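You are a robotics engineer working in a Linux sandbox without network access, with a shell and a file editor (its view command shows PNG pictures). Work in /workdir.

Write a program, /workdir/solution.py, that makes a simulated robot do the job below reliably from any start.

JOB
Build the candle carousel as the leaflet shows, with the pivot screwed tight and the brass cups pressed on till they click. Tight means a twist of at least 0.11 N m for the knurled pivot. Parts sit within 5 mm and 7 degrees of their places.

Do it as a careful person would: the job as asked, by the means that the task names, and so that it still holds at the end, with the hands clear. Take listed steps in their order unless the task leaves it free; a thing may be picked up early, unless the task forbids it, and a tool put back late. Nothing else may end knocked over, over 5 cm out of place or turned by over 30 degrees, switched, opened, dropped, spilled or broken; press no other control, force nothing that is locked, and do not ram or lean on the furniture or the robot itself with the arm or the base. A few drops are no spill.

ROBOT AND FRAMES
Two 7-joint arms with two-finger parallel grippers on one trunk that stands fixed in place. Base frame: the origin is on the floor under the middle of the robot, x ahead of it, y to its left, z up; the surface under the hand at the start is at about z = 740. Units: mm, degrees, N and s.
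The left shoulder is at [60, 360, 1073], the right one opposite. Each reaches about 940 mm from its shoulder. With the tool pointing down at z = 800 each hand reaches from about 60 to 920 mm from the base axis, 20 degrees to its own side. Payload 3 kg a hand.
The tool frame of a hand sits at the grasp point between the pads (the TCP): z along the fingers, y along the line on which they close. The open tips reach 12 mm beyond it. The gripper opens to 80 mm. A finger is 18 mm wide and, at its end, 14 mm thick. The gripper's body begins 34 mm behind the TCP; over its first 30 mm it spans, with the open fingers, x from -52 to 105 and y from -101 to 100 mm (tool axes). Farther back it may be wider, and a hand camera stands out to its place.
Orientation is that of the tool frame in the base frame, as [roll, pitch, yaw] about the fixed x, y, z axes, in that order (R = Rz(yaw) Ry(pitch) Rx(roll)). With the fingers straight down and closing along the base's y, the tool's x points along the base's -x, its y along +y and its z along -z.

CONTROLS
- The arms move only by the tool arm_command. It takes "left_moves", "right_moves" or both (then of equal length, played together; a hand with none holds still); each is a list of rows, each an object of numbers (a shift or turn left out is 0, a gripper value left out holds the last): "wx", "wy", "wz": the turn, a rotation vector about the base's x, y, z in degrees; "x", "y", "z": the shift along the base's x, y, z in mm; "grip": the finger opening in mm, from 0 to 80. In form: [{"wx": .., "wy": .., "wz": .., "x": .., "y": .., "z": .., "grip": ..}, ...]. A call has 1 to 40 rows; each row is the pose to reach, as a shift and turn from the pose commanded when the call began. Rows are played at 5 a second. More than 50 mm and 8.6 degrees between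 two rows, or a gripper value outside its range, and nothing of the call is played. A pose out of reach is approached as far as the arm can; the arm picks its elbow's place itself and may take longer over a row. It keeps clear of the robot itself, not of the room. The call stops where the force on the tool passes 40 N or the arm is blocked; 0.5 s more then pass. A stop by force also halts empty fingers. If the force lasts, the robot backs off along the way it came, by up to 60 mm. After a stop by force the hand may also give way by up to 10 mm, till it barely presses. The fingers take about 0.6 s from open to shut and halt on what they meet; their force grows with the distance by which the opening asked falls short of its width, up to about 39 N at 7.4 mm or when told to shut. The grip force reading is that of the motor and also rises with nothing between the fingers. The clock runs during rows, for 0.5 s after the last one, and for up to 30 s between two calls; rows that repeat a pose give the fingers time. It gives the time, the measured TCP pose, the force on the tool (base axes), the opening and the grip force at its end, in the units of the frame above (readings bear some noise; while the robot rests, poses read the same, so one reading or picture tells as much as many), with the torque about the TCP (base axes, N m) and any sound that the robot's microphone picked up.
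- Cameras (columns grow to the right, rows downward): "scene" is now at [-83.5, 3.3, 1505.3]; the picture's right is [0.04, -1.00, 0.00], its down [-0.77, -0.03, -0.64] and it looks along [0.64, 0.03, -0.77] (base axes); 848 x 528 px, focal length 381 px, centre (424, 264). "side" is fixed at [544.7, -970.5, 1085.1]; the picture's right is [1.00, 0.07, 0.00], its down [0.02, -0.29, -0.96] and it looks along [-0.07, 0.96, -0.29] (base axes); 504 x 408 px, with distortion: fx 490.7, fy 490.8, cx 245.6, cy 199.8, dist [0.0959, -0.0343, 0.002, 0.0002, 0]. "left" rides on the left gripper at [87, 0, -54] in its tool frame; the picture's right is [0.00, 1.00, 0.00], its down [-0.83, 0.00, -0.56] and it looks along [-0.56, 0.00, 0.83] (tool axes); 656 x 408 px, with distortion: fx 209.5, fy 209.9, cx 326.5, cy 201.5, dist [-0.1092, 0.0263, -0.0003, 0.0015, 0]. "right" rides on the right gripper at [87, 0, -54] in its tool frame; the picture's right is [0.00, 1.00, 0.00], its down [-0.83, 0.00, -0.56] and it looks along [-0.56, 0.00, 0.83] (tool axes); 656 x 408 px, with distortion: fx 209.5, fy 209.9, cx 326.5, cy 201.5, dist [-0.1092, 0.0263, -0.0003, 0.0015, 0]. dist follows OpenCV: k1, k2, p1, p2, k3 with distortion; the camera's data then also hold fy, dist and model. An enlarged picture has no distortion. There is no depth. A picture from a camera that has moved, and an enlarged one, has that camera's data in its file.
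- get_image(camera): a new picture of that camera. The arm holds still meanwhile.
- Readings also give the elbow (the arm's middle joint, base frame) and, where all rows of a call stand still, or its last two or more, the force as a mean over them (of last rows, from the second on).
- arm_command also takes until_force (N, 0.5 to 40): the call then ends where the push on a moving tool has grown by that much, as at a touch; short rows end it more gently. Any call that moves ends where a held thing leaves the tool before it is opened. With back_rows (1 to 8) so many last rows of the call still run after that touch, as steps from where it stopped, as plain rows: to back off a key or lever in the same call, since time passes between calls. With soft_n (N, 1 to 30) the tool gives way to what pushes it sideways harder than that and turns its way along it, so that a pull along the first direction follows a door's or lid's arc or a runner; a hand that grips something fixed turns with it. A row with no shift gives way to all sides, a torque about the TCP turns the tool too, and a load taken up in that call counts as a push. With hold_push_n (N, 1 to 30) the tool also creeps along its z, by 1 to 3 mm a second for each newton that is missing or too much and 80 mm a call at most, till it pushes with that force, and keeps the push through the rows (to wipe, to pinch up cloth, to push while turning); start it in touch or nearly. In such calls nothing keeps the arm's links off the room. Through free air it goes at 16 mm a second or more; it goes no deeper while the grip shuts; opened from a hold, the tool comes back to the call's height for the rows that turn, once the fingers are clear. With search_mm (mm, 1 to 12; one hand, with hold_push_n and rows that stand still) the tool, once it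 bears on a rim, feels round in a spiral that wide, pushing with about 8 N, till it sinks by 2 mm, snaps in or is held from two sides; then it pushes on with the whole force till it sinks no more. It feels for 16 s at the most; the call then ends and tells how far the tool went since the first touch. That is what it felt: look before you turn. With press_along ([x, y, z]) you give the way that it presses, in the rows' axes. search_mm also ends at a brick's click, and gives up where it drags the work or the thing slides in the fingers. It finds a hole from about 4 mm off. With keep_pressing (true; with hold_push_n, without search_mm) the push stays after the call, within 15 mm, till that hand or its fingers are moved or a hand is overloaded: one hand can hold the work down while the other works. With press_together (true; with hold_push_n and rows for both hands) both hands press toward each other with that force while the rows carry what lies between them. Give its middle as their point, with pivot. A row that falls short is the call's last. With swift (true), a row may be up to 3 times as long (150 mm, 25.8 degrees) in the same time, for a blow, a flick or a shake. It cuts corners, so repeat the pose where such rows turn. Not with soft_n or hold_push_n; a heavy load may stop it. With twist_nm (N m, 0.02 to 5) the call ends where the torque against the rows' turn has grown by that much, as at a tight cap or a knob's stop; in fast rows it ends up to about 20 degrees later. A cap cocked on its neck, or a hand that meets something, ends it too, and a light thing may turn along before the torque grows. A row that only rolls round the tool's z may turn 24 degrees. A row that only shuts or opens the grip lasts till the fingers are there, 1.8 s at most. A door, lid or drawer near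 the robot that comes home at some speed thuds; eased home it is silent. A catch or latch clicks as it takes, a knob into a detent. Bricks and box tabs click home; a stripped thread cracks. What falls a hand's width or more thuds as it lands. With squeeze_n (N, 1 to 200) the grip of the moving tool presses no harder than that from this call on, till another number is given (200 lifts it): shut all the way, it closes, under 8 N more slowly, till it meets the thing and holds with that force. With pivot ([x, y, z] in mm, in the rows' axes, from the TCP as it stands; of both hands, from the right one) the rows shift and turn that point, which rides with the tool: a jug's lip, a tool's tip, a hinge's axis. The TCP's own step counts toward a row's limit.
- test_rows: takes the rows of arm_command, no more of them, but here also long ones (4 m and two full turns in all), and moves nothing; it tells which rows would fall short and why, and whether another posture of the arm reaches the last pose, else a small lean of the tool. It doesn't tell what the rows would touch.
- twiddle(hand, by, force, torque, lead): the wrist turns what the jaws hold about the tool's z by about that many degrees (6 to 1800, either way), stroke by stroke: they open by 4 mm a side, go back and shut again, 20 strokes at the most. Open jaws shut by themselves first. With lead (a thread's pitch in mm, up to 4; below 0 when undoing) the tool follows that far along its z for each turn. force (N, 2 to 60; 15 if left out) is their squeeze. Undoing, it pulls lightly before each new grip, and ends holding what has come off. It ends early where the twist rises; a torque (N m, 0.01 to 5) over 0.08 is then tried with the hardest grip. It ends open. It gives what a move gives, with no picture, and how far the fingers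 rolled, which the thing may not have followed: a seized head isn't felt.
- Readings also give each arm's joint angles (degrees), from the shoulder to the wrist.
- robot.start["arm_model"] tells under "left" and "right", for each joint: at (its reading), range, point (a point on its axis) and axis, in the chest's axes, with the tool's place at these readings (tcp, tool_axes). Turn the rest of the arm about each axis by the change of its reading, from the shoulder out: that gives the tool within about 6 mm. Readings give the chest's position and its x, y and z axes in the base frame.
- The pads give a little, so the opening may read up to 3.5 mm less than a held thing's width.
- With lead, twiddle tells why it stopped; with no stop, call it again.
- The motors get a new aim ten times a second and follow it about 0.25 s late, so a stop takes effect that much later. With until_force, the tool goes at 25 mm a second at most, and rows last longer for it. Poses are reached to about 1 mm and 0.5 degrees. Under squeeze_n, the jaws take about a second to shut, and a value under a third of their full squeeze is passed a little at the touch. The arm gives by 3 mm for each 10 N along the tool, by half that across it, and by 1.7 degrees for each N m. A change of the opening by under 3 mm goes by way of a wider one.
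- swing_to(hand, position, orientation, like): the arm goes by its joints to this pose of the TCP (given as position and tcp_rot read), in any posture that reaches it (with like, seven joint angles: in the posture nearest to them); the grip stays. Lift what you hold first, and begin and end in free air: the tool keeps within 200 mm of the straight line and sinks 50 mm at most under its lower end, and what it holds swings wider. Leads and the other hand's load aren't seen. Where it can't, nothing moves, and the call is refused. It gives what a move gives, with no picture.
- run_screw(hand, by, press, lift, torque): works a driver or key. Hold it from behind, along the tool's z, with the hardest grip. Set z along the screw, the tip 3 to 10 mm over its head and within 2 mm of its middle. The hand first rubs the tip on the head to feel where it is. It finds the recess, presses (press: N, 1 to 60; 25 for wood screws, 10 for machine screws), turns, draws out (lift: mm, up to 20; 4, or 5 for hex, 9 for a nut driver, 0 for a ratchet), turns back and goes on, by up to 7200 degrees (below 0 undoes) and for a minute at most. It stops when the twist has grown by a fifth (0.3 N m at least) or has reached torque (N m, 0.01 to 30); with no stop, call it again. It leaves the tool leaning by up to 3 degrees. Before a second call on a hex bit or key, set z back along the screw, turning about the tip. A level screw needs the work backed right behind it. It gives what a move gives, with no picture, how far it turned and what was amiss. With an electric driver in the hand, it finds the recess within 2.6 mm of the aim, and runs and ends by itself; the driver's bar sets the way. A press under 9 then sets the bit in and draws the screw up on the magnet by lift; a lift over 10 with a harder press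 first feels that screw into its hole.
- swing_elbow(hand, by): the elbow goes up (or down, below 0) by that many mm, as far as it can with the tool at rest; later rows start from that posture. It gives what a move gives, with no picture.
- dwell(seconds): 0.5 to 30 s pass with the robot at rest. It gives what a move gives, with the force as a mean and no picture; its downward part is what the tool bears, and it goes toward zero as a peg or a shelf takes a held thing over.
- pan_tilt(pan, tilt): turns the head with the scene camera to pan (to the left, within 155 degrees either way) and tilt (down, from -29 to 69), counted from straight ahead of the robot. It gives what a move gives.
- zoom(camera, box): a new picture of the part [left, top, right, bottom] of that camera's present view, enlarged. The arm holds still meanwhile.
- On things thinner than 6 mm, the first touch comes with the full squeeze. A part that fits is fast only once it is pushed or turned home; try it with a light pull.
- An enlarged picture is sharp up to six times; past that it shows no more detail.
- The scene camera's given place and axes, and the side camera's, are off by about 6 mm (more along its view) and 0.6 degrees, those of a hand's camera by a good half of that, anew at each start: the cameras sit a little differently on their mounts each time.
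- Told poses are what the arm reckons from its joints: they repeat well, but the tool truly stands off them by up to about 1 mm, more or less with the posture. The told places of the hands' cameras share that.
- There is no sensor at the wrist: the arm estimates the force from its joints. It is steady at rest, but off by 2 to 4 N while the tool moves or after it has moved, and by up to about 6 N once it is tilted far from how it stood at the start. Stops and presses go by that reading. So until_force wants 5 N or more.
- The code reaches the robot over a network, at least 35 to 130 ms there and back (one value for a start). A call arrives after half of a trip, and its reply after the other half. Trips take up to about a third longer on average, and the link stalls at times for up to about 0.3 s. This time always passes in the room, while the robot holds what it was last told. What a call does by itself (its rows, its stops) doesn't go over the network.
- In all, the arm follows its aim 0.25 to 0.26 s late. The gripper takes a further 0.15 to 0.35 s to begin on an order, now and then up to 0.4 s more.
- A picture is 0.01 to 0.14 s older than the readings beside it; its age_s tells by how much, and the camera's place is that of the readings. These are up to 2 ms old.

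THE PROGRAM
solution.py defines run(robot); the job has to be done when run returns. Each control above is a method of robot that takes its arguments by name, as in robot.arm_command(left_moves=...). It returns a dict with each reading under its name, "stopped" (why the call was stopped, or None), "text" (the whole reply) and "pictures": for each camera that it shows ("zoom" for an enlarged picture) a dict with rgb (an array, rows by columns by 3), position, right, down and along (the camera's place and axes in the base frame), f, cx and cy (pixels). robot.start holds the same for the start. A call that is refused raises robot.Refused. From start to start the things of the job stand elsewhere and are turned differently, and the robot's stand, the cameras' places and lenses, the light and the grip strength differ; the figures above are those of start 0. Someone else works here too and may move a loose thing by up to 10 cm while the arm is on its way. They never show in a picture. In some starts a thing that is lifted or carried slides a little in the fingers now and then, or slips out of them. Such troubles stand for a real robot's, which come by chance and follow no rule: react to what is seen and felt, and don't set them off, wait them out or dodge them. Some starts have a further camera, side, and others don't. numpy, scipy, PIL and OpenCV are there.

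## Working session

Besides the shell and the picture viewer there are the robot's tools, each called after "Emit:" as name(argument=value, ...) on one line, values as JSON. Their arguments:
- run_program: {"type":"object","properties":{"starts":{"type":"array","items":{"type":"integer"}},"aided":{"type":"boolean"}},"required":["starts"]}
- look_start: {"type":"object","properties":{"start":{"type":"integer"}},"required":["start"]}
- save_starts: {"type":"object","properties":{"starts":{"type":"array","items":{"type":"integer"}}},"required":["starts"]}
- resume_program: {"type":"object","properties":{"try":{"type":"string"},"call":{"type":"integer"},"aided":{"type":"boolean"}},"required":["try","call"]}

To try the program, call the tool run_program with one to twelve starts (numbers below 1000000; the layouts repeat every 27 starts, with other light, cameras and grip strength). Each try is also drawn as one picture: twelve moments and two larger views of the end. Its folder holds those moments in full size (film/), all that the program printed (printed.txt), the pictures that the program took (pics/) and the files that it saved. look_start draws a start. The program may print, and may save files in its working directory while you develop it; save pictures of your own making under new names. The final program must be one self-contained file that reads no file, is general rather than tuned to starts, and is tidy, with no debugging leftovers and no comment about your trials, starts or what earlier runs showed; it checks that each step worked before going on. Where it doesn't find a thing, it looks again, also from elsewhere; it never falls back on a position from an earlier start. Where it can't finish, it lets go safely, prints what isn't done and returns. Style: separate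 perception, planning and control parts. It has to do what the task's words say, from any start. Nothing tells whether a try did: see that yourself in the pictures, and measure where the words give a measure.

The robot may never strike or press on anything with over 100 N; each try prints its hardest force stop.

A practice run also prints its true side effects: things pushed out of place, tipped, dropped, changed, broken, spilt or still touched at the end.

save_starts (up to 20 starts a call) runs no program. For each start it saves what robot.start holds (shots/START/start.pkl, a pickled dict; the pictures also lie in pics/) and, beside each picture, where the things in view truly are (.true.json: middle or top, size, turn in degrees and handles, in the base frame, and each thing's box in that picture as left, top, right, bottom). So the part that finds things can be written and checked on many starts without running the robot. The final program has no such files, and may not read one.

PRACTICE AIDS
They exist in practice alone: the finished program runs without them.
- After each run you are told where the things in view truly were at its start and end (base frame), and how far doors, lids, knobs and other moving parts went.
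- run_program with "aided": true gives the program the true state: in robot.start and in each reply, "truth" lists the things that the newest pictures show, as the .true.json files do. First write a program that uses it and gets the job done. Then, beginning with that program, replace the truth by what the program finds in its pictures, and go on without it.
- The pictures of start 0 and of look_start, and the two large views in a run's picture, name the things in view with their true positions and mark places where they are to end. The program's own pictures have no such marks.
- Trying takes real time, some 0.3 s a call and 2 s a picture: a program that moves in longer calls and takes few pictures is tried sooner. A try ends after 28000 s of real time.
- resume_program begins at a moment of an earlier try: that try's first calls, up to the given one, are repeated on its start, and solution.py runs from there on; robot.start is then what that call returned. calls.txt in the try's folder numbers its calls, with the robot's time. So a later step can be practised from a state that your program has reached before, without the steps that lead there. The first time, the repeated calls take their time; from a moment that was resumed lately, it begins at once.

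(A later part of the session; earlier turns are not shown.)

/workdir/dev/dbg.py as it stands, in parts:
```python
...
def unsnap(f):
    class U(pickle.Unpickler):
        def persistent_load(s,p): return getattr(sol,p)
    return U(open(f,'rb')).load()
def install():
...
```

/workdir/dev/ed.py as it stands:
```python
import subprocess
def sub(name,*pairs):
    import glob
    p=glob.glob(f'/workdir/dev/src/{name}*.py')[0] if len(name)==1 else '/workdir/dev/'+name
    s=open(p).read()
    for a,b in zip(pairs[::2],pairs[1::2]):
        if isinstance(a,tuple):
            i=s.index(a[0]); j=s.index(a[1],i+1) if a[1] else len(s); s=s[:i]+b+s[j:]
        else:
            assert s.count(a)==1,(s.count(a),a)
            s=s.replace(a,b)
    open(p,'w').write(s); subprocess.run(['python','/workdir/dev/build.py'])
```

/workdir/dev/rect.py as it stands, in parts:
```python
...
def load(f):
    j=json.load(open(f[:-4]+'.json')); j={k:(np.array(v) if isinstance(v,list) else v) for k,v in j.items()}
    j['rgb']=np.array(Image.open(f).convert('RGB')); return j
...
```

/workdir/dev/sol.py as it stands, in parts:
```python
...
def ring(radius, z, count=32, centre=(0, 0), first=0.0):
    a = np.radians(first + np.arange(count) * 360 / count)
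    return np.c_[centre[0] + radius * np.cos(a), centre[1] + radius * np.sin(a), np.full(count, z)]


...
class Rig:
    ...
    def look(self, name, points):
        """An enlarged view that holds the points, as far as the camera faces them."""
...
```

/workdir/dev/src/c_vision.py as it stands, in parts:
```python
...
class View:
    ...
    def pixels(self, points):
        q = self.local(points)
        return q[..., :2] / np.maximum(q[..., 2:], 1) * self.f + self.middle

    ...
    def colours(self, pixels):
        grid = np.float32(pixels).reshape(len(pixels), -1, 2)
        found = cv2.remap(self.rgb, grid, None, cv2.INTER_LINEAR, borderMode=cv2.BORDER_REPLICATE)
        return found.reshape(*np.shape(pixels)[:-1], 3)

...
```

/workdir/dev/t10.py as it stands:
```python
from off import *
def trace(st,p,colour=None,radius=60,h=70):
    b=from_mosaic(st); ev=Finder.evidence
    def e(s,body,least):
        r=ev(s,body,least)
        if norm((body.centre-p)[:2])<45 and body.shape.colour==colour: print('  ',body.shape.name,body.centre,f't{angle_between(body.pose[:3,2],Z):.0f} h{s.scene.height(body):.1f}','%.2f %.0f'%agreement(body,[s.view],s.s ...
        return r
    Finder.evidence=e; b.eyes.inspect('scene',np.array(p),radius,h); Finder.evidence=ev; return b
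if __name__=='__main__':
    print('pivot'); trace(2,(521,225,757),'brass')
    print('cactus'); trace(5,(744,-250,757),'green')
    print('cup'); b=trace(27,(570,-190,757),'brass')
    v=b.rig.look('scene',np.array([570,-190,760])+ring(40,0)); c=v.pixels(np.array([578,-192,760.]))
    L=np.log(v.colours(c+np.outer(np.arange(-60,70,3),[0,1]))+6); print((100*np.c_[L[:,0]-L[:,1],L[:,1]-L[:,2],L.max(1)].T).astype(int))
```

```bash
cd /workdir/dev; python - <<'E'
from ed import sub
sub('dbg.py','''    return U(open(f,'rb')).load()''','''    b=U(open(f,'rb')).load()
    for a in b.arms: a.kinematics.sense=np.sign(a.kinematics.axes[0,2]); a.__dict__.setdefault('stalled',False)
    return b''')
E
timeout 300 python sv.py 1 4 15 17 19 21 22 25 26 2>&1 | tail -20; timeout 400 python pl.py 2>&1 | tail -50
```

```text
1: 37s {'cup': 1} cup28 cup34
4: 36s {}
15: 41s {'cup': 1}
17: 36s {} vane[505. 251. 751.] t46 d9 t48
19: 29s {'cactus': 1} vane[459. 378. 763.] t28 d9 t28
21: 31s {}
22: 25s {'cactus': 1} cup45 cup29
25: 29s {'cup': 1}
26: 23s {'tealight': 1} cup40
1 12 cuR2 cuL2 cuL2 piL2 teR2 teR2 teR2 teR3 tuL2 caR2 caL3 caR2@-120 huL2 vaL3 vaL3 vaL3 vaL3 vaL3 vaL4
2 13 cuR2 cuR2 cuR2 cuR2 piL2 teR2 teR2 teL2 teR2 tuL2 caR2 caR3 
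   NONE cactus [ 617. -480.  750.][94. 13.  6.]
 huL2 vaL2 vaL3 vaL3 vaL3 vaL3 vaL3
3 18 cuR2 cuR2 cuR2 cuR3 piL2 teR2 teL2 teR2 teL3 tuL2 caR2 caR3 caL4 huL2 vaL2 vaL3 vaL3 vaL3 vaL4 vaL5
4 16 cuR2 cuR2 cuR2 cuR2 piL2 teR2 teR2 teR2 teR2 tuL2 caR2 caR3 caR2@-120 huL2 vaL3 vaL3 vaL3 vaL4 vaL5 vaL12(aside [920. 324. 746.][-30.  10. -73.]) vaL6
5 16 cuR2 cuR2 cuR2 cuL3 piL2 teR2 teR2 teR2 teR2 tuL2 caR2 caR3 caR5@120 huL2 vaL2 vaL3 vaL4 vaL3 vaL4 vaL8(aside [441. 436. 755.][-86.  -4.  86.]) vaL5
7 20 cuR2 cuR2 cuR2 cuR2 piL2 teR2 teR2 teR2 teR2 tuL2 caR2 caR3 caR4@120 huR2 vaL3 vaL3 vaL3 vaL4 vaL5 vaL11(aside [476. 244. 755.][-31.   9. -45.]) vaL5
11 20 cuR2 cuR2 cuR2 cuR2 piL9 teR2 teR2 teR2 teR2 tuL2 caR2 caR2 caR3 huL2 vaL3 vaL3 vaL3 vaL3 vaL3 vaR4
15 17 cuR1 cuR2 cuR2 piR2 teR2 teR2 teR2 teR2 tuL3 caR2 caR2 
   NONE cactus [ 954. -468.  766.][-0. -1.  2.]
 huR2 vaL3 vaR4 vaL5 vaL3(aside [663. 345. 746.][-31.   9.   4.]) vaR2 vaL3(aside [825. 243. 772.][-0.  3. 90.]) vaR2 
   NONE vane [929. 319. 751.][ -4.   6. 173.]

17 12 cuR2 cuL2 cuL2 cuR3 piL2 teR2 teL2 teR2 teR2(aside [ 550. -362.  748.][  0.   0. 138.]) teL2 tuL2 caR2 caR3 caR2@-120 huL2 vaL3 vaL3 vaL3 vaL3 vaL4 vaL3
18 17 cuR2 cuR2 cuR2 cuR2 piL2 teR2 teR2 teR2 teR2 tuL2 caR2 caR3 caR3 huR2 vaL2 vaL3 vaL2 vaL3 vaL3 vaL3
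19 11 cuR2 cuR2 cuR2 cuR2 piL2 teR2 teR2 teL2 teR2 tuL2 caR2 caR3 huL2 vaL2 vaL2 vaL2 vaL3 vaL3 vaL3
20 16 cuR2 cuR2 cuL2 cuL2 teR2 teR2 teR2 teR2 tuL2 caR2 caR3 caR3 huL2 vaL2 vaL3 vaL3 vaL3 vaL3 vaL4
21 13 cuR2 cuL2 cuR2 cuR3 piL2 teR2 teR2 teR2 teL3 tuL2 caR2 caR3 caR2@-120 huL2 vaL3 vaL3 vaL3 vaL3 vaL3 
   NONE vane [895. 412. 746.][-29.  10.  97.]

22 13 cuR2 cuL2 cuL2 cuR3 piL2 teR2 teR2 teR2 teR3 tuL2 caR2 caR3 huL2 vaL3 vaL3 vaL3 vaL3 vaL3 vaL11(aside [893. 402. 748.][ -32.    8. -107.]) vaL7(aside [ 584. -109.  771.][-70.   9. -60.]) vaL5
23 14 cuR2 cuR2 cuL2 cuR2 piL2 teR2 teR2 teR2 teR2 tuL2 caR2 caR2 caR5 huR2 vaL3 vaL3 vaL3 vaL3 vaL4 
   NONE vane [373. 372. 752.][-85.  -9.  77.]

25 14 cuR2 cuR2 cuR2 piL2 teR2 teL2 teR2 teL3 tuL2 caR2 caR3 caR2@-120 huL2 vaL3 vaL3 vaL3 vaL3 vaL3 
   NONE vane [914. 411. 747.][-30.  10.  90.]

26 15 cuR2 cuR2 cuR2 cuR3 piL2 teR2 teR2 teR2 tuL2 caR2 caR3 
   NONE cactus [ 796. -268.  750.][94. -2. 93.]
 huL2 vaL3 vaL3 vaL3 vaL3 vaL4 vaL3
27 16 cuR2 cuL2 cuR2 cuL3 piL2 teR2 teR2 teR2 teR2 tuL2 caR2 caR2 caR3 huL2 vaL3 vaL3 vaL3 vaL3 vaL3 vaL3
```

View /workdir/v/a.png

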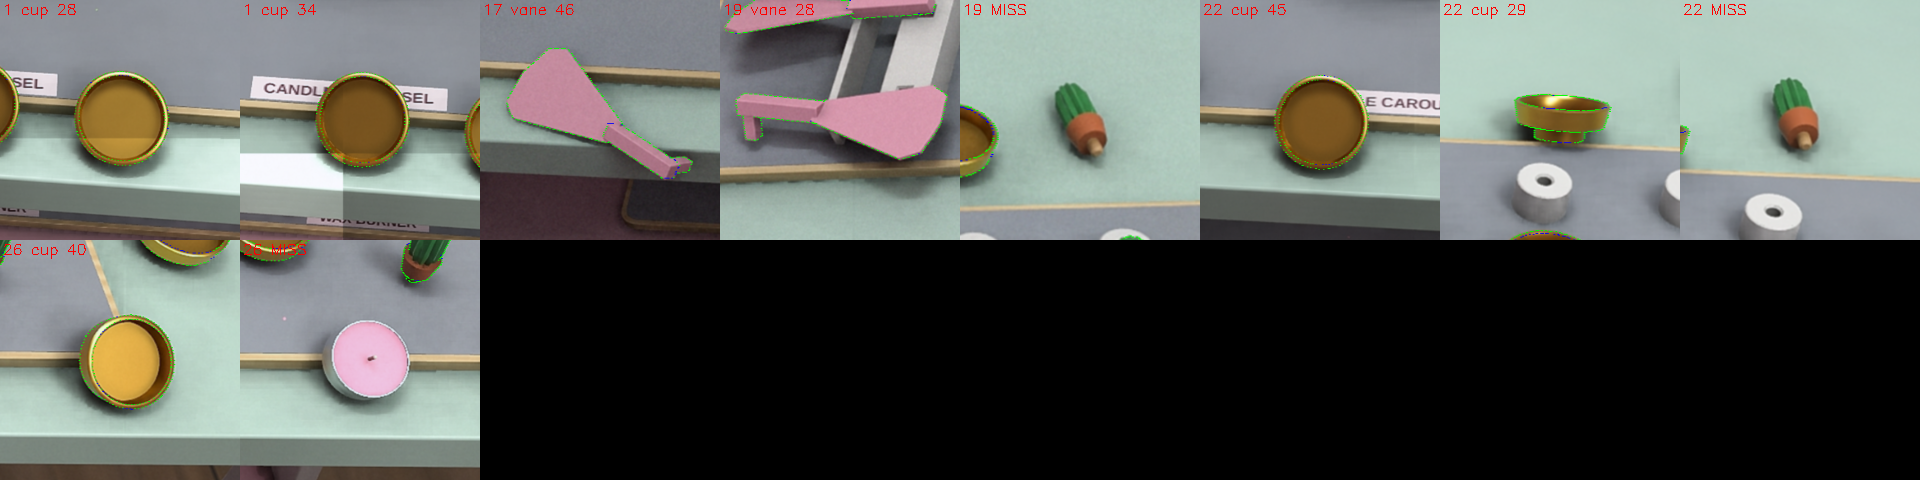

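```bash
cd /workdir/dev; sed -n '1,/^class Standpoint/p' src/c_vision.py | head -60; cat > t12.py <<'E'
from t10 import *
def col(b,p):
    v=b.rig.look('scene',np.array(p)+ring(40,0)); c=v.pixels(np.array(p,float))
    C=v.colours(c+np.outer(np.arange(-24,25,4),[1,0])); L=np.log(C+6); print((100*np.c_[L[:,0]-L[:,1],L[:,1]-L[:,2],L.max(1)].T).astype(int))
b=trace(19,(817,-292,749),'green'); col(b,(830,-292,757))
b=trace(22,(902,-319,749),'green')
b=trace(26,(434,-331,755),'pink'); col(b,(430,-331,763))
ims=[np.array(Image.open(f'/workdir/v/s{s}.png')) for s in (1,15,25)]
Image.fromarray(np.vstack([cv2.resize(i,(848,330)) for i in ims])).save('/workdir/v/a.png')
E
python t12.py
```

```text
# ======================================================================================
# Perception: pictures, and fitting shapes to their edges
# ======================================================================================

ANY = (-9, 9)
COLOURS = {  # ranges of log(red / green), log(green / blue) and log(brightness)
    "pink": ((0.24, 1.0), (-0.5, -0.06), (3.2, 9)),
    "brass": ((0.0, 0.95), (0.58, 9), (2.8, 9)),
    "sheen": ((-0.08, 0.16), (0.25, 9), (3.3, 9)),
    "walnut": ((0.13, 0.85), (0.06, 0.8), (2.8, 9)),
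    "pine": ((0.08, 0.62), (0.2, 0.95), (3.3, 9)),
    "clay": ((0.4, 1.4), (0.15, 1.1), (2.8, 9)),
    "green": ((-2, -0.3), (0.3, 1.5), ANY),
    "mint": ((-0.42, -0.07), (0.0, 0.27), (3.6, 9)),
    "mat": ((-0.14, 0.1), (-0.25, 0.0), (3.4, 9)),
    "white": ((-0.08, 0.12), (-0.08, 0.1), (4.3, 9)),
    "steel": ((-0.25, 0.25), (-0.2, 0.25), ANY),
    "grey": ((-0.15, 0.2), (-0.15, 0.12), (4.0, 9)),
    "tin": (ANY, ANY, ANY),
    "rubber": ((-0.25, 0.25), (-0.25, 0.25), (-9, 4.2)),
}


def likeness(rgb, stuff):
    """From 0 to 1: how well colours agree with a material."""
    logs = np.log(rgb + np.float32(6))
    values = logs[..., 0] - logs[..., 1], logs[..., 1] - logs[..., 2], logs.max(-1)
    inside = np.min([np.minimum(v - low, high - v) for v, (low, high) in zip(values, COLOURS[stuff])], axis=0)
    return np.clip(0.5 + inside / 0.08, likeness(rgb, "sheen") if stuff == "brass" else 0, 1)


@dataclass(eq=False)
class Standpoint:
   cactus [ 820.5 -286.9  758.3] t50 h-0.3 0.34 115 ev 0.0
   cactus [ 822.7 -286.8  757.4] t54 h0.0 0.29 116 ev 0.0
   cactus [ 816.8 -289.7  753.7] t108 h-0.2 0.41 121 ev 0.0
   cactus [ 820.5 -286.9  758.3] t50 h-0.1 0.35 115 ev 0.0
   cactus [ 816.5 -289.6  753.8] t107 h0.0 0.42 122 ev 0.0
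   cactus [ 822.7 -287.   757.4] t54 h0.1 0.33 116 ev 0.0
   cactus [ 828.1 -289.1  751.9] t76 h0.3 0.30 107 ev 0.0
   cactus [ 807.  -284.   765.6] t15 h-0.1 0.23 127 ev 0.0
   cactus [ 819.1 -286.3  759.3] t126 h-0.3 0.35 101 ev 0.0
   cactus [ 822.5 -286.7  757.4] t52 h-0.3 0.28 114 ev 0.0
   cactus [ 818.7 -286.4  759.5] t126 h-0.1 0.36 103 ev 0.0
   cactus [ 808.6 -284.1  765.5] t17 h0.1 0.27 114 ev 0.0
[[-12 -25 -58 -64 -66 -57 -71 -55 -17 -13 -13 -13 -12]
 [  6  17  43  49  54  45  55  42   9   5   5   6   5]
 [524 496 481 486 466 498 484 491 525 527 531 531 532]]
   cactus [ 905.  -314.3  754.2] t106 h0.1 0.37 117 ev 0.0
   cactus [ 908.4 -313.   758.3] t52 h-0.1 0.32 116 ev 0.0
   cactus [ 908.2 -313.1  758.3] t52 h-0.1 0.33 117 ev 0.0
   cactus [ 905.3 -315.5  754.6] t109 h-0.1 0.36 117 ev 0.0
   cactus [ 912.  -313.6  756.6] t58 h0.1 0.32 118 ev 0.0
   cactus [ 911.5 -313.5  756.9] t57 h0.3 0.33 117 ev 0.0
   cactus [ 912.3 -313.7  756.3] t59 h-0.1 0.32 113 ev 0.0
   cactus [ 885.9 -306.9  764.7] t25 h-0.3 0.29 110 ev 0.0
   cactus [ 885.8 -311.2  763.7] t29 h-0.7 0.78 111 ev 0.0
   cactus [ 887.8 -310.4  765.2] t152 h0.0 0.22 130 ev 0.0
   cactus [ 914.8 -314.5  754.4] t69 h0.4 0.31 95 ev 0.0
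   cactus [ 903.6 -316.9  750.4] t94 h-0.1 0.87 132 ev 0.0
   tealight [ 433.2 -332.7  755.4] t27 h-0.2 0.88 249 ev 0.0
   tealight [ 407.6 -353.9  759.7] t87 h0.0 0.29 110 ev 0.0
   tealight [ 433.  -332.5  755.8] t28 h0.2 0.90 249 ev 0.0
   tealight [ 432.8 -332.4  756.1] t27 h0.4 0.88 249 ev 0.0
   tealight [ 432.9 -332.5  755.9] t28 h0.2 0.90 250 ev 0.0
   tealight [ 450.4 -325.5  768.5] t92 h-0.1 0.08 108 ev 0.0
   tealight [ 430.  -332.4  762.2] t21 h0.2 0.41 226 ev 0.0
   vane [ 409.9 -336.5  778.6] t93 h-0.2 0.20 190 ev 0.0
   vane [ 411.  -343.9  780.7] t96 h-0.4 0.17 193 ev 0.0
   vane [ 412.2 -337.4  779.3] t86 h-0.0 0.19 194 ev 0.0
   vane [ 448.4 -364.   766.7] t79 h0.0 0.11 266 ev 0.0
   vane [ 447.  -357.6  764.3] t94 h0.2 0.09 275 ev 0.0
   vane [ 412.5 -351.4  779.5] t98 h-0.0 0.15 225 ev 0.0
   tealight [ 429.9 -332.4  762.4] t142 h3.4 0.61 240 ev 0.0
   tealight [ 429.2 -334.4  765.2] t58 h2.7 0.75 249 ev 0.0
   tealight [ 431.4 -332.7  759.1] t151 h0.3 0.64 243 ev 0.0
   tealight [ 433.3 -332.7  755.4] t28 h-0.3 0.90 249 ev 0.0
[[ 22  22  21  22  24  28  28  37  29  10  21  22  22]
 [-14 -14 -14 -13 -14 -14 -13  -8  -1  -2 -13 -13 -13]
 [550 550 550 550 550 549 548 497 496 546 550 549 550]]
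```

View /workdir/v/a.png

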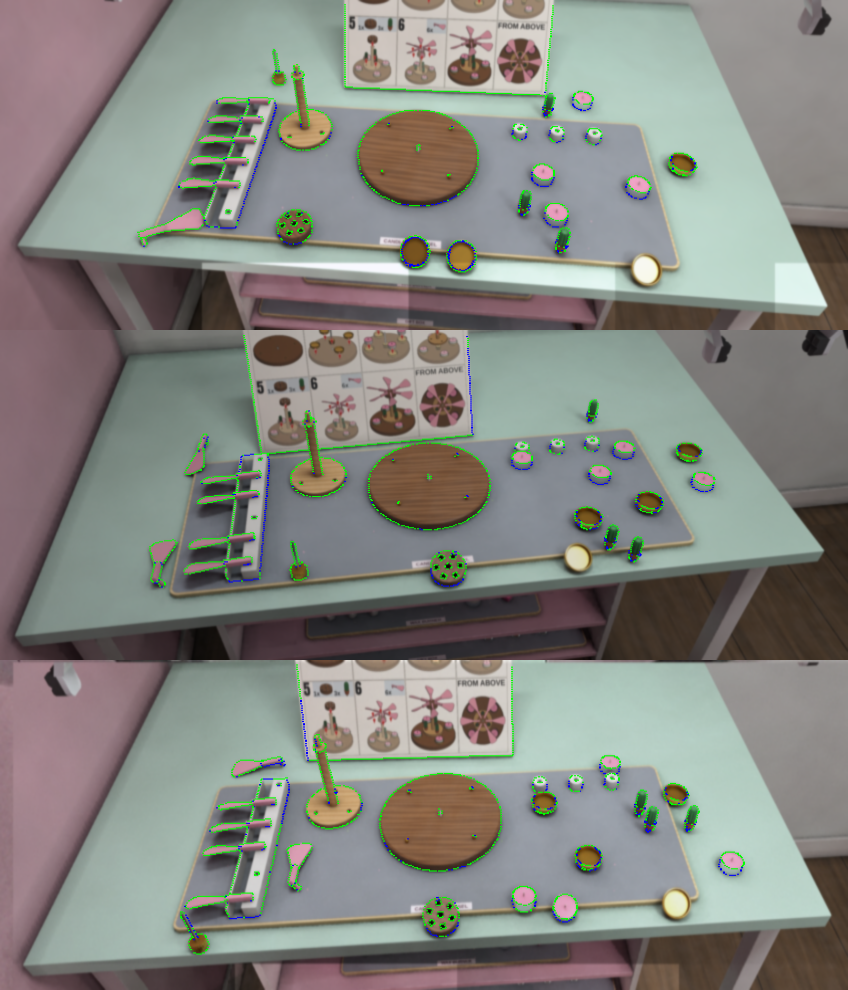

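```bash
cd /workdir/dev; sed -n '/^class Standpoint/,$p' src/c_vision.py; sed -n 1,24p src/a_geom.py
```

```text
class Standpoint:
    """A camera's pose (x right, y down, z along) and how far off it may be (mm, degrees)."""
    pose: np.ndarray
    slack: tuple = (0.01, 0.001)


class View:
    """A picture without distortion; `screens` are the bodies that may hide things in it."""

    def __init__(self, picture, standpoint, balance=(1, 1, 1), screens=()):
        self.rgb = cv2.GaussianBlur(picture["rgb"].astype(np.float32) * np.float32(balance), (0, 0), 0.6)
        self.f, self.middle = picture["f"], np.array([picture["cx"], picture["cy"]]) - 0.5
        self.size = np.array(self.rgb.shape[1::-1])
        self.standpoint, self.screens = standpoint, list(screens)

    @property
    def eye(self):
        return self.standpoint.pose[:3, 3]

    def local(self, points):
        return (points - self.eye) @ self.standpoint.pose[:3, :3]

    def pixels(self, points):
        q = self.local(points)
        return q[..., :2] / np.maximum(q[..., 2:], 1) * self.f + self.middle

    def rays(self, pixels):
        flat = (np.asarray(pixels, float) - self.middle) / self.f
        return np.concatenate([flat, np.ones_like(flat[..., :1])], -1) @ self.standpoint.pose[:3, :3].T

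    def on_level(self, pixels, z):
        rays = self.rays(pixels)
        return self.eye + rays * (z - self.eye[2]) / np.minimum(rays[..., 2:], -1e-3)

    def scale(self, point):
        """Pixels for each mm at a point."""
        return self.f / max(self.local(point)[2], 20)

    def contains(self, pixels, margin=0):
        return ((pixels >= margin) & (pixels <= self.size - 1 - margin)).all(-1)

    def colours(self, pixels):
        grid = np.float32(pixels).reshape(len(pixels), -1, 2)
        found = cv2.remap(self.rgb, grid, None, cv2.INTER_LINEAR, borderMode=cv2.BORDER_REPLICATE)
        return found.reshape(*np.shape(pixels)[:-1], 3)

    def shrunk(self, factor):
        small = copy.copy(self)
        small.rgb = cv2.resize(self.rgb, None, fx=factor, fy=factor, interpolation=cv2.INTER_AREA)
        small.f, small.middle = self.f * factor, (self.middle + 0.5) * factor - 0.5
        small.size = np.array(small.rgb.shape[1::-1])
        return small

    def hiding(self, body, others):
        """The screens and other bodies that may stand between the camera and the body."""
        bodies = [body] + [other for other in (*self.screens, *others) if other is not body]
        offsets = np.array([other.centre for other in bodies]) - self.eye
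        ranges, radii = norm(offsets, axis=1), np.array([other.shape.radius + 5 for other in bodies])
        cones = np.where(radii < ranges, np.arcsin(np.minimum(radii / ranges, 1)), np.pi)
        apart = np.arccos(np.clip(offsets @ offsets[0] / ranges / ranges[0], -1, 1))
        near = (apart < cones + cones[0]) & (ranges - radii < ranges[0] + radii[0])
        return list(itertools.compress(bodies[1:], near[1:]))

    def polygons(self, body, stuff=None):
        """The body's pieces in the picture: all of them, or those of one material."""
        eye = moved(inverse(body.pose), self.eye)
        pieces = [solid.points for solid in body.shape.solids if stuff in (None, solid.stuff)]
        pieces += [mark.points for mark in body.shape.marks
                   if mark.stuff == stuff and not mark.hole and (eye - mark.points[0]) @ mark.normal > 0]
        polygons = []
        for piece in pieces:
            q = self.local(moved(body.pose, piece))
            ahead, behind = q[q[:, 2] >= 10, None], q[None, q[:, 2] < 10]
            if len(ahead):
                cuts = ahead + (behind - ahead) * (10 - ahead[..., 2:]) / (behind - ahead)[..., 2:]
                q = np.vstack([ahead[:, 0], cuts.reshape(-1, 3)])
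                polygons.append(cv2.convexHull(np.float32(q[:, :2] / q[:, 2:] * self.f + self.middle))[:, 0])
        return polygons

    def depth(self, bodies, pixels):
        rays = self.rays(pixels)
        return np.min([np.full(len(rays), np.inf)] + [body.entry(self.eye, rays) for body in bodies], axis=0)


@dataclass(eq=False)
class Edges:
    """Points on a body's visible edges, with the picture's direction out of its material."""
    points: np.ndarray
    pixels: np.ndarray
    normals: np.ndarray
    stuffs: np.ndarray
    spacing: float                # the length of edge that each point stands for
    offsets: np.ndarray = None    # how far along the normal the picture shows the edge
    weights: np.ndarray = None    # and how clearly


def expected_edges(body, view, screens, most=260):
    """Where the body's outline and marks should show."""
    eye = moved(inverse(body.pose), view.eye)
    lines = [(*solid.outline(eye), solid.centre, solid.stuff, 1, True) for solid in body.shape.solids if solid.stuff]
    lines += [(*mark.outline(eye), mark.points.mean(0), mark.stuff, -1 if mark.hole else 1, False)
              for mark in body.shape.marks if unit(eye - mark.points[0]) @ mark.normal > 0.15]
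    if not lines:
        return Edges(*np.zeros((4, 0, 3)), 0)
    line = np.repeat(np.arange(len(lines)), [len(entry[0]) for entry in lines])
    starts, ends, centres, stuffs, signs, outlines = zip(*lines)
    starts, ends = moved(body.pose, np.vstack(starts)), moved(body.pose, np.vstack(ends))
    along = view.pixels(ends) - view.pixels(starts)
    lengths = np.minimum(norm(along, axis=1), 3000) + 1e-9
    run = np.cumsum(lengths)
    spacing = max(2.0, run[-1] / 1500)
    marks = np.arange(1, run[-1], spacing)
    edge = np.searchsorted(run, marks)
    points = ends[edge] + (starts[edge] - ends[edge]) * ((run[edge] - marks) / lengths[edge])[:, None]
    pixels = view.pixels(points)
    keep = np.flatnonzero(view.contains(pixels, 4) & (view.local(points)[:, 2] > 10))
    spacing *= max(1, len(keep) / most) / view.scale(body.centre)
    keep = keep[np.linspace(0, len(keep) - 1, min(most, len(keep))).astype(int)]
    points, pixels, edge = points[keep], pixels[keep], edge[keep]
    line = line[edge]
    normals = along[edge][:, ::-1] * [1, -1] / (norm(along[edge], axis=1, keepdims=True) + 1e-9)
    outward = pixels - view.pixels(moved(body.pose, np.array(centres)))[line]
    normals *= (np.sign((normals * outward).sum(1)) * np.array(signs)[line])[:, None]
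    depth = view.local(points)[:, 2]
    own = view.depth([body], pixels + 2.5 * normals)
    seen = np.where(np.array(outlines)[line], own > depth + 2, own > depth - 4)
    both_sides = view.depth(screens, np.vstack([pixels + 3 * normals, pixels - 3 * normals]))
    seen &= both_sides.reshape(2, -1).min(0) > depth - 1
    return Edges(points[seen], pixels[seen], normals[seen], np.array(stuffs)[line][seen], spacing)


def measure_edges(edges, view, reach):
    """Looks up to `reach` pixels to each side for the step from the material to what is behind it."""
    stride = max(1.0, reach / 20)
    count = int(np.ceil(reach / stride)) + 4
    at = np.arange(-count, count + 1) * stride
    line = edges.pixels[:, None] + at[:, None] * edges.normals[:, None]
    across = edges.normals[:, None, ::-1] * [1, -1]
    profile = (view.colours(line) + view.colours(line + across) + view.colours(line - across)) / 3
    step = (profile[:, 4:-2] + profile[:, 5:-1] / 2 - profile[:, 2:-4] - profile[:, 1:-5] / 2) / 4
    strength = norm(step, axis=2) + 1.5 * norm(step - step.mean(2, keepdims=True), axis=2)
    like = np.zeros(profile.shape[:2])
    for stuff in set(edges.stuffs):
        like[edges.stuffs == stuff] = likeness(profile[edges.stuffs == stuff], stuff)
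    inner, outer = np.maximum(like[:, :-8], like[:, 2:-6]), np.minimum(like[:, 8:], like[:, 7:-1])
    inner = np.maximum(inner, 0.4 * (edges.stuffs == "brass")[:, None])   # its rim mirrors what is around
    before, peak, after = strength[:, :-2], strength[:, 1:-1], strength[:, 2:]
    clear = (peak >= before) * (peak >= after) * peak ** 2 / (peak ** 2 + 30) * (0.15 + 0.85 * inner) * (1 - 0.65 * outer)
    best = (clear * peak ** 0.25 * np.exp(-0.5 * (at[4:-4] / reach) ** 2)).argmax(1)
    row = np.arange(len(best))
    before, peak, after = before[row, best], peak[row, best], after[row, best]
    fine = np.clip((after - before) / (2 * (2 * peak - before - after) + 1e-6), -0.5, 0.5)
    edges.offsets, edges.weights = at[4:-4][best] + stride * fine, clear[row, best]
    return edges


def doubt(mm, degrees, axes=np.eye(3), lever=(0, 0, 0)):
    """The weight of a pose that is known to so many mm and degrees along the given axes, at `lever` from its origin."""
    carry = np.kron(np.eye(2), axes.T)
    carry[:3, 3:] = axes.T @ np.radians(np.cross(lever, np.eye(3)))
    spread = np.r_[np.broadcast_to(mm, 3), np.broadcast_to(degrees, 3)]
    return carry.T @ np.diag(1.0 / spread ** 2) @ carry


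def fit(bodies, views, reach, priors, others=()):
    """Moves the bodies, and the standpoints within their slack, till the edges match the pictures.

    The poses must be right to about `reach` mm; `priors` tell how well each is known.
    """
    standpoints = list({id(view.standpoint): view.standpoint for view in views}.values())
    movers = [*bodies, *standpoints]
    priors = [*priors, *(doubt(*s.slack) for s in standpoints)]
    prior = np.zeros((6 * len(movers),) * 2)
    for i, block in enumerate(priors):
        prior[6 * i:6 * i + 6, 6 * i:6 * i + 6] = block
    first = [mover.pose for mover in movers]
    sights = [(view, i, body, view.hiding(body, [*bodies, *others])) for view in views for i, body in enumerate(bodies)]
    for mm in [reach * 0.6 ** i for i in range(12) if reach * 0.6 ** i > 0.55] + [0.5, 0.4]:
        slopes, offsets, weights, widths = [], [], [], []
        for view, i, body, screens in sights:
            edges = expected_edges(body, view, screens)
            if len(edges.points) < 8:
                continue
            scale = view.scale(edges.points.mean(0))
            measure_edges(edges, view, max(2.5, mm * scale))
            q = view.local(edges.points)
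            pull = np.c_[edges.normals, -(edges.normals * q[:, :2]).sum(1) / q[:, 2]] * view.f / q[:, 2:]
            pull = pull @ view.standpoint.pose[:3, :3].T
            slope = np.zeros((len(q), len(prior)))
            for k, sign in ((i, 1), (movers.index(view.standpoint), -1)):
                lever = np.radians(np.cross(edges.points - movers[k].pose[:3, 3], pull))
                slope[:, 6 * k:6 * k + 6] = sign * np.c_[pull, lever]
            noise = np.hypot(0.35, 0.1 * scale)
            slopes.append(slope)
            offsets.append(edges.offsets)
            weights.append(edges.weights / noise ** 2 * min(0.3, 30 / len(q)))
            widths.append(np.full(len(q), max(1.5 * noise, 0.3 * mm * scale)))
        if not slopes:
            break
        slope, offset, weight, width = map(np.concatenate, (slopes, offsets, weights, widths))
        strayed = np.concatenate([np.r_[m.pose[:3, 3] - p[:3, 3], turn_of(m.pose @ inverse(p))]
                                  for m, p in zip(movers, first)])
        damping = np.diag(np.tile([1, 1, 1, 0.2, 0.2, 0.2], len(movers))) * 0.3 / max(mm, 1) ** 0.5
        change = np.zeros(len(prior))
        for widen in (3, 1.5, 1, 1):
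            trust = weight / (1 + ((offset - slope @ change) / (1.5 * widen * width)) ** 2) ** 2
            information = (slope.T * trust) @ slope + prior
            change = np.linalg.solve(information + damping, slope.T @ (trust * offset) - prior @ strayed)
        for mover, delta in zip(movers, change.reshape(-1, 6)):
            mover.pose = shift(delta[:3]) @ turn(delta[3:], mover.pose[:3, 3]) @ mover.pose


def agreement(body, views, others=(), mm=0.5):
    """The share of the body's expected edges that the pictures show, and their expected length."""
    found = expected = 0.0
    for view in views:
        edges = expected_edges(body, view, view.hiding(body, others))
        if len(edges.points) >= 8:
            limit = max(1.0, mm * view.scale(body.centre))
            measure_edges(edges, view, 2.5 * limit)
            found += edges.spacing * (np.clip(edges.weights / 0.25, 0, 1) ** 2 * (abs(edges.offsets) < limit)).sum()
            expected += edges.spacing * len(edges.points)
    return found / max(expected, 1), expected


def painted(polygons, size, corner=(0, 0), grow=0):
    """A mask of the polygons, grown by so many pixels."""
    mask = np.zeros((size[1], size[0]), np.uint8)
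    for polygon in polygons:
        cv2.fillConvexPoly(mask, np.int32(np.round((polygon - corner) * 4)), 1, shift=2)
    return (cv2.dilate(mask, disc(grow)) if grow else mask) > 0


def disc(radius):
    return cv2.getStructuringElement(cv2.MORPH_ELLIPSE, (2 * int(round(radius)) + 1,) * 2)


def told_pose(picture):
    u, _, vt = np.linalg.svd(np.c_[picture["right"], picture["down"], picture["along"]])
    return frame(u @ vt, picture["position"])


def tool_pose(reading, side):
    rotation = Rotation.from_euler("xyz", reading[side + "_tcp_rot"], degrees=True).as_matrix()
    return frame(rotation, reading[side + "_position"])
"""Builds the candle carousel with two arms.

Parts of this file: geometry, the kit's shapes, perception, planning, control and the job.
Lengths are in mm and angles in degrees; a pose is a 4 x 4 matrix in the base frame.
"""
import contextlib
import copy
import functools
import itertools
from dataclasses import dataclass

import cv2
import numpy as np
from scipy.spatial import ConvexHull
from scipy.spatial.transform import Rotation

# ======================================================================================
# Geometry
# ======================================================================================

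X, Y, Z = np.eye(3)
norm = np.linalg.norm
```

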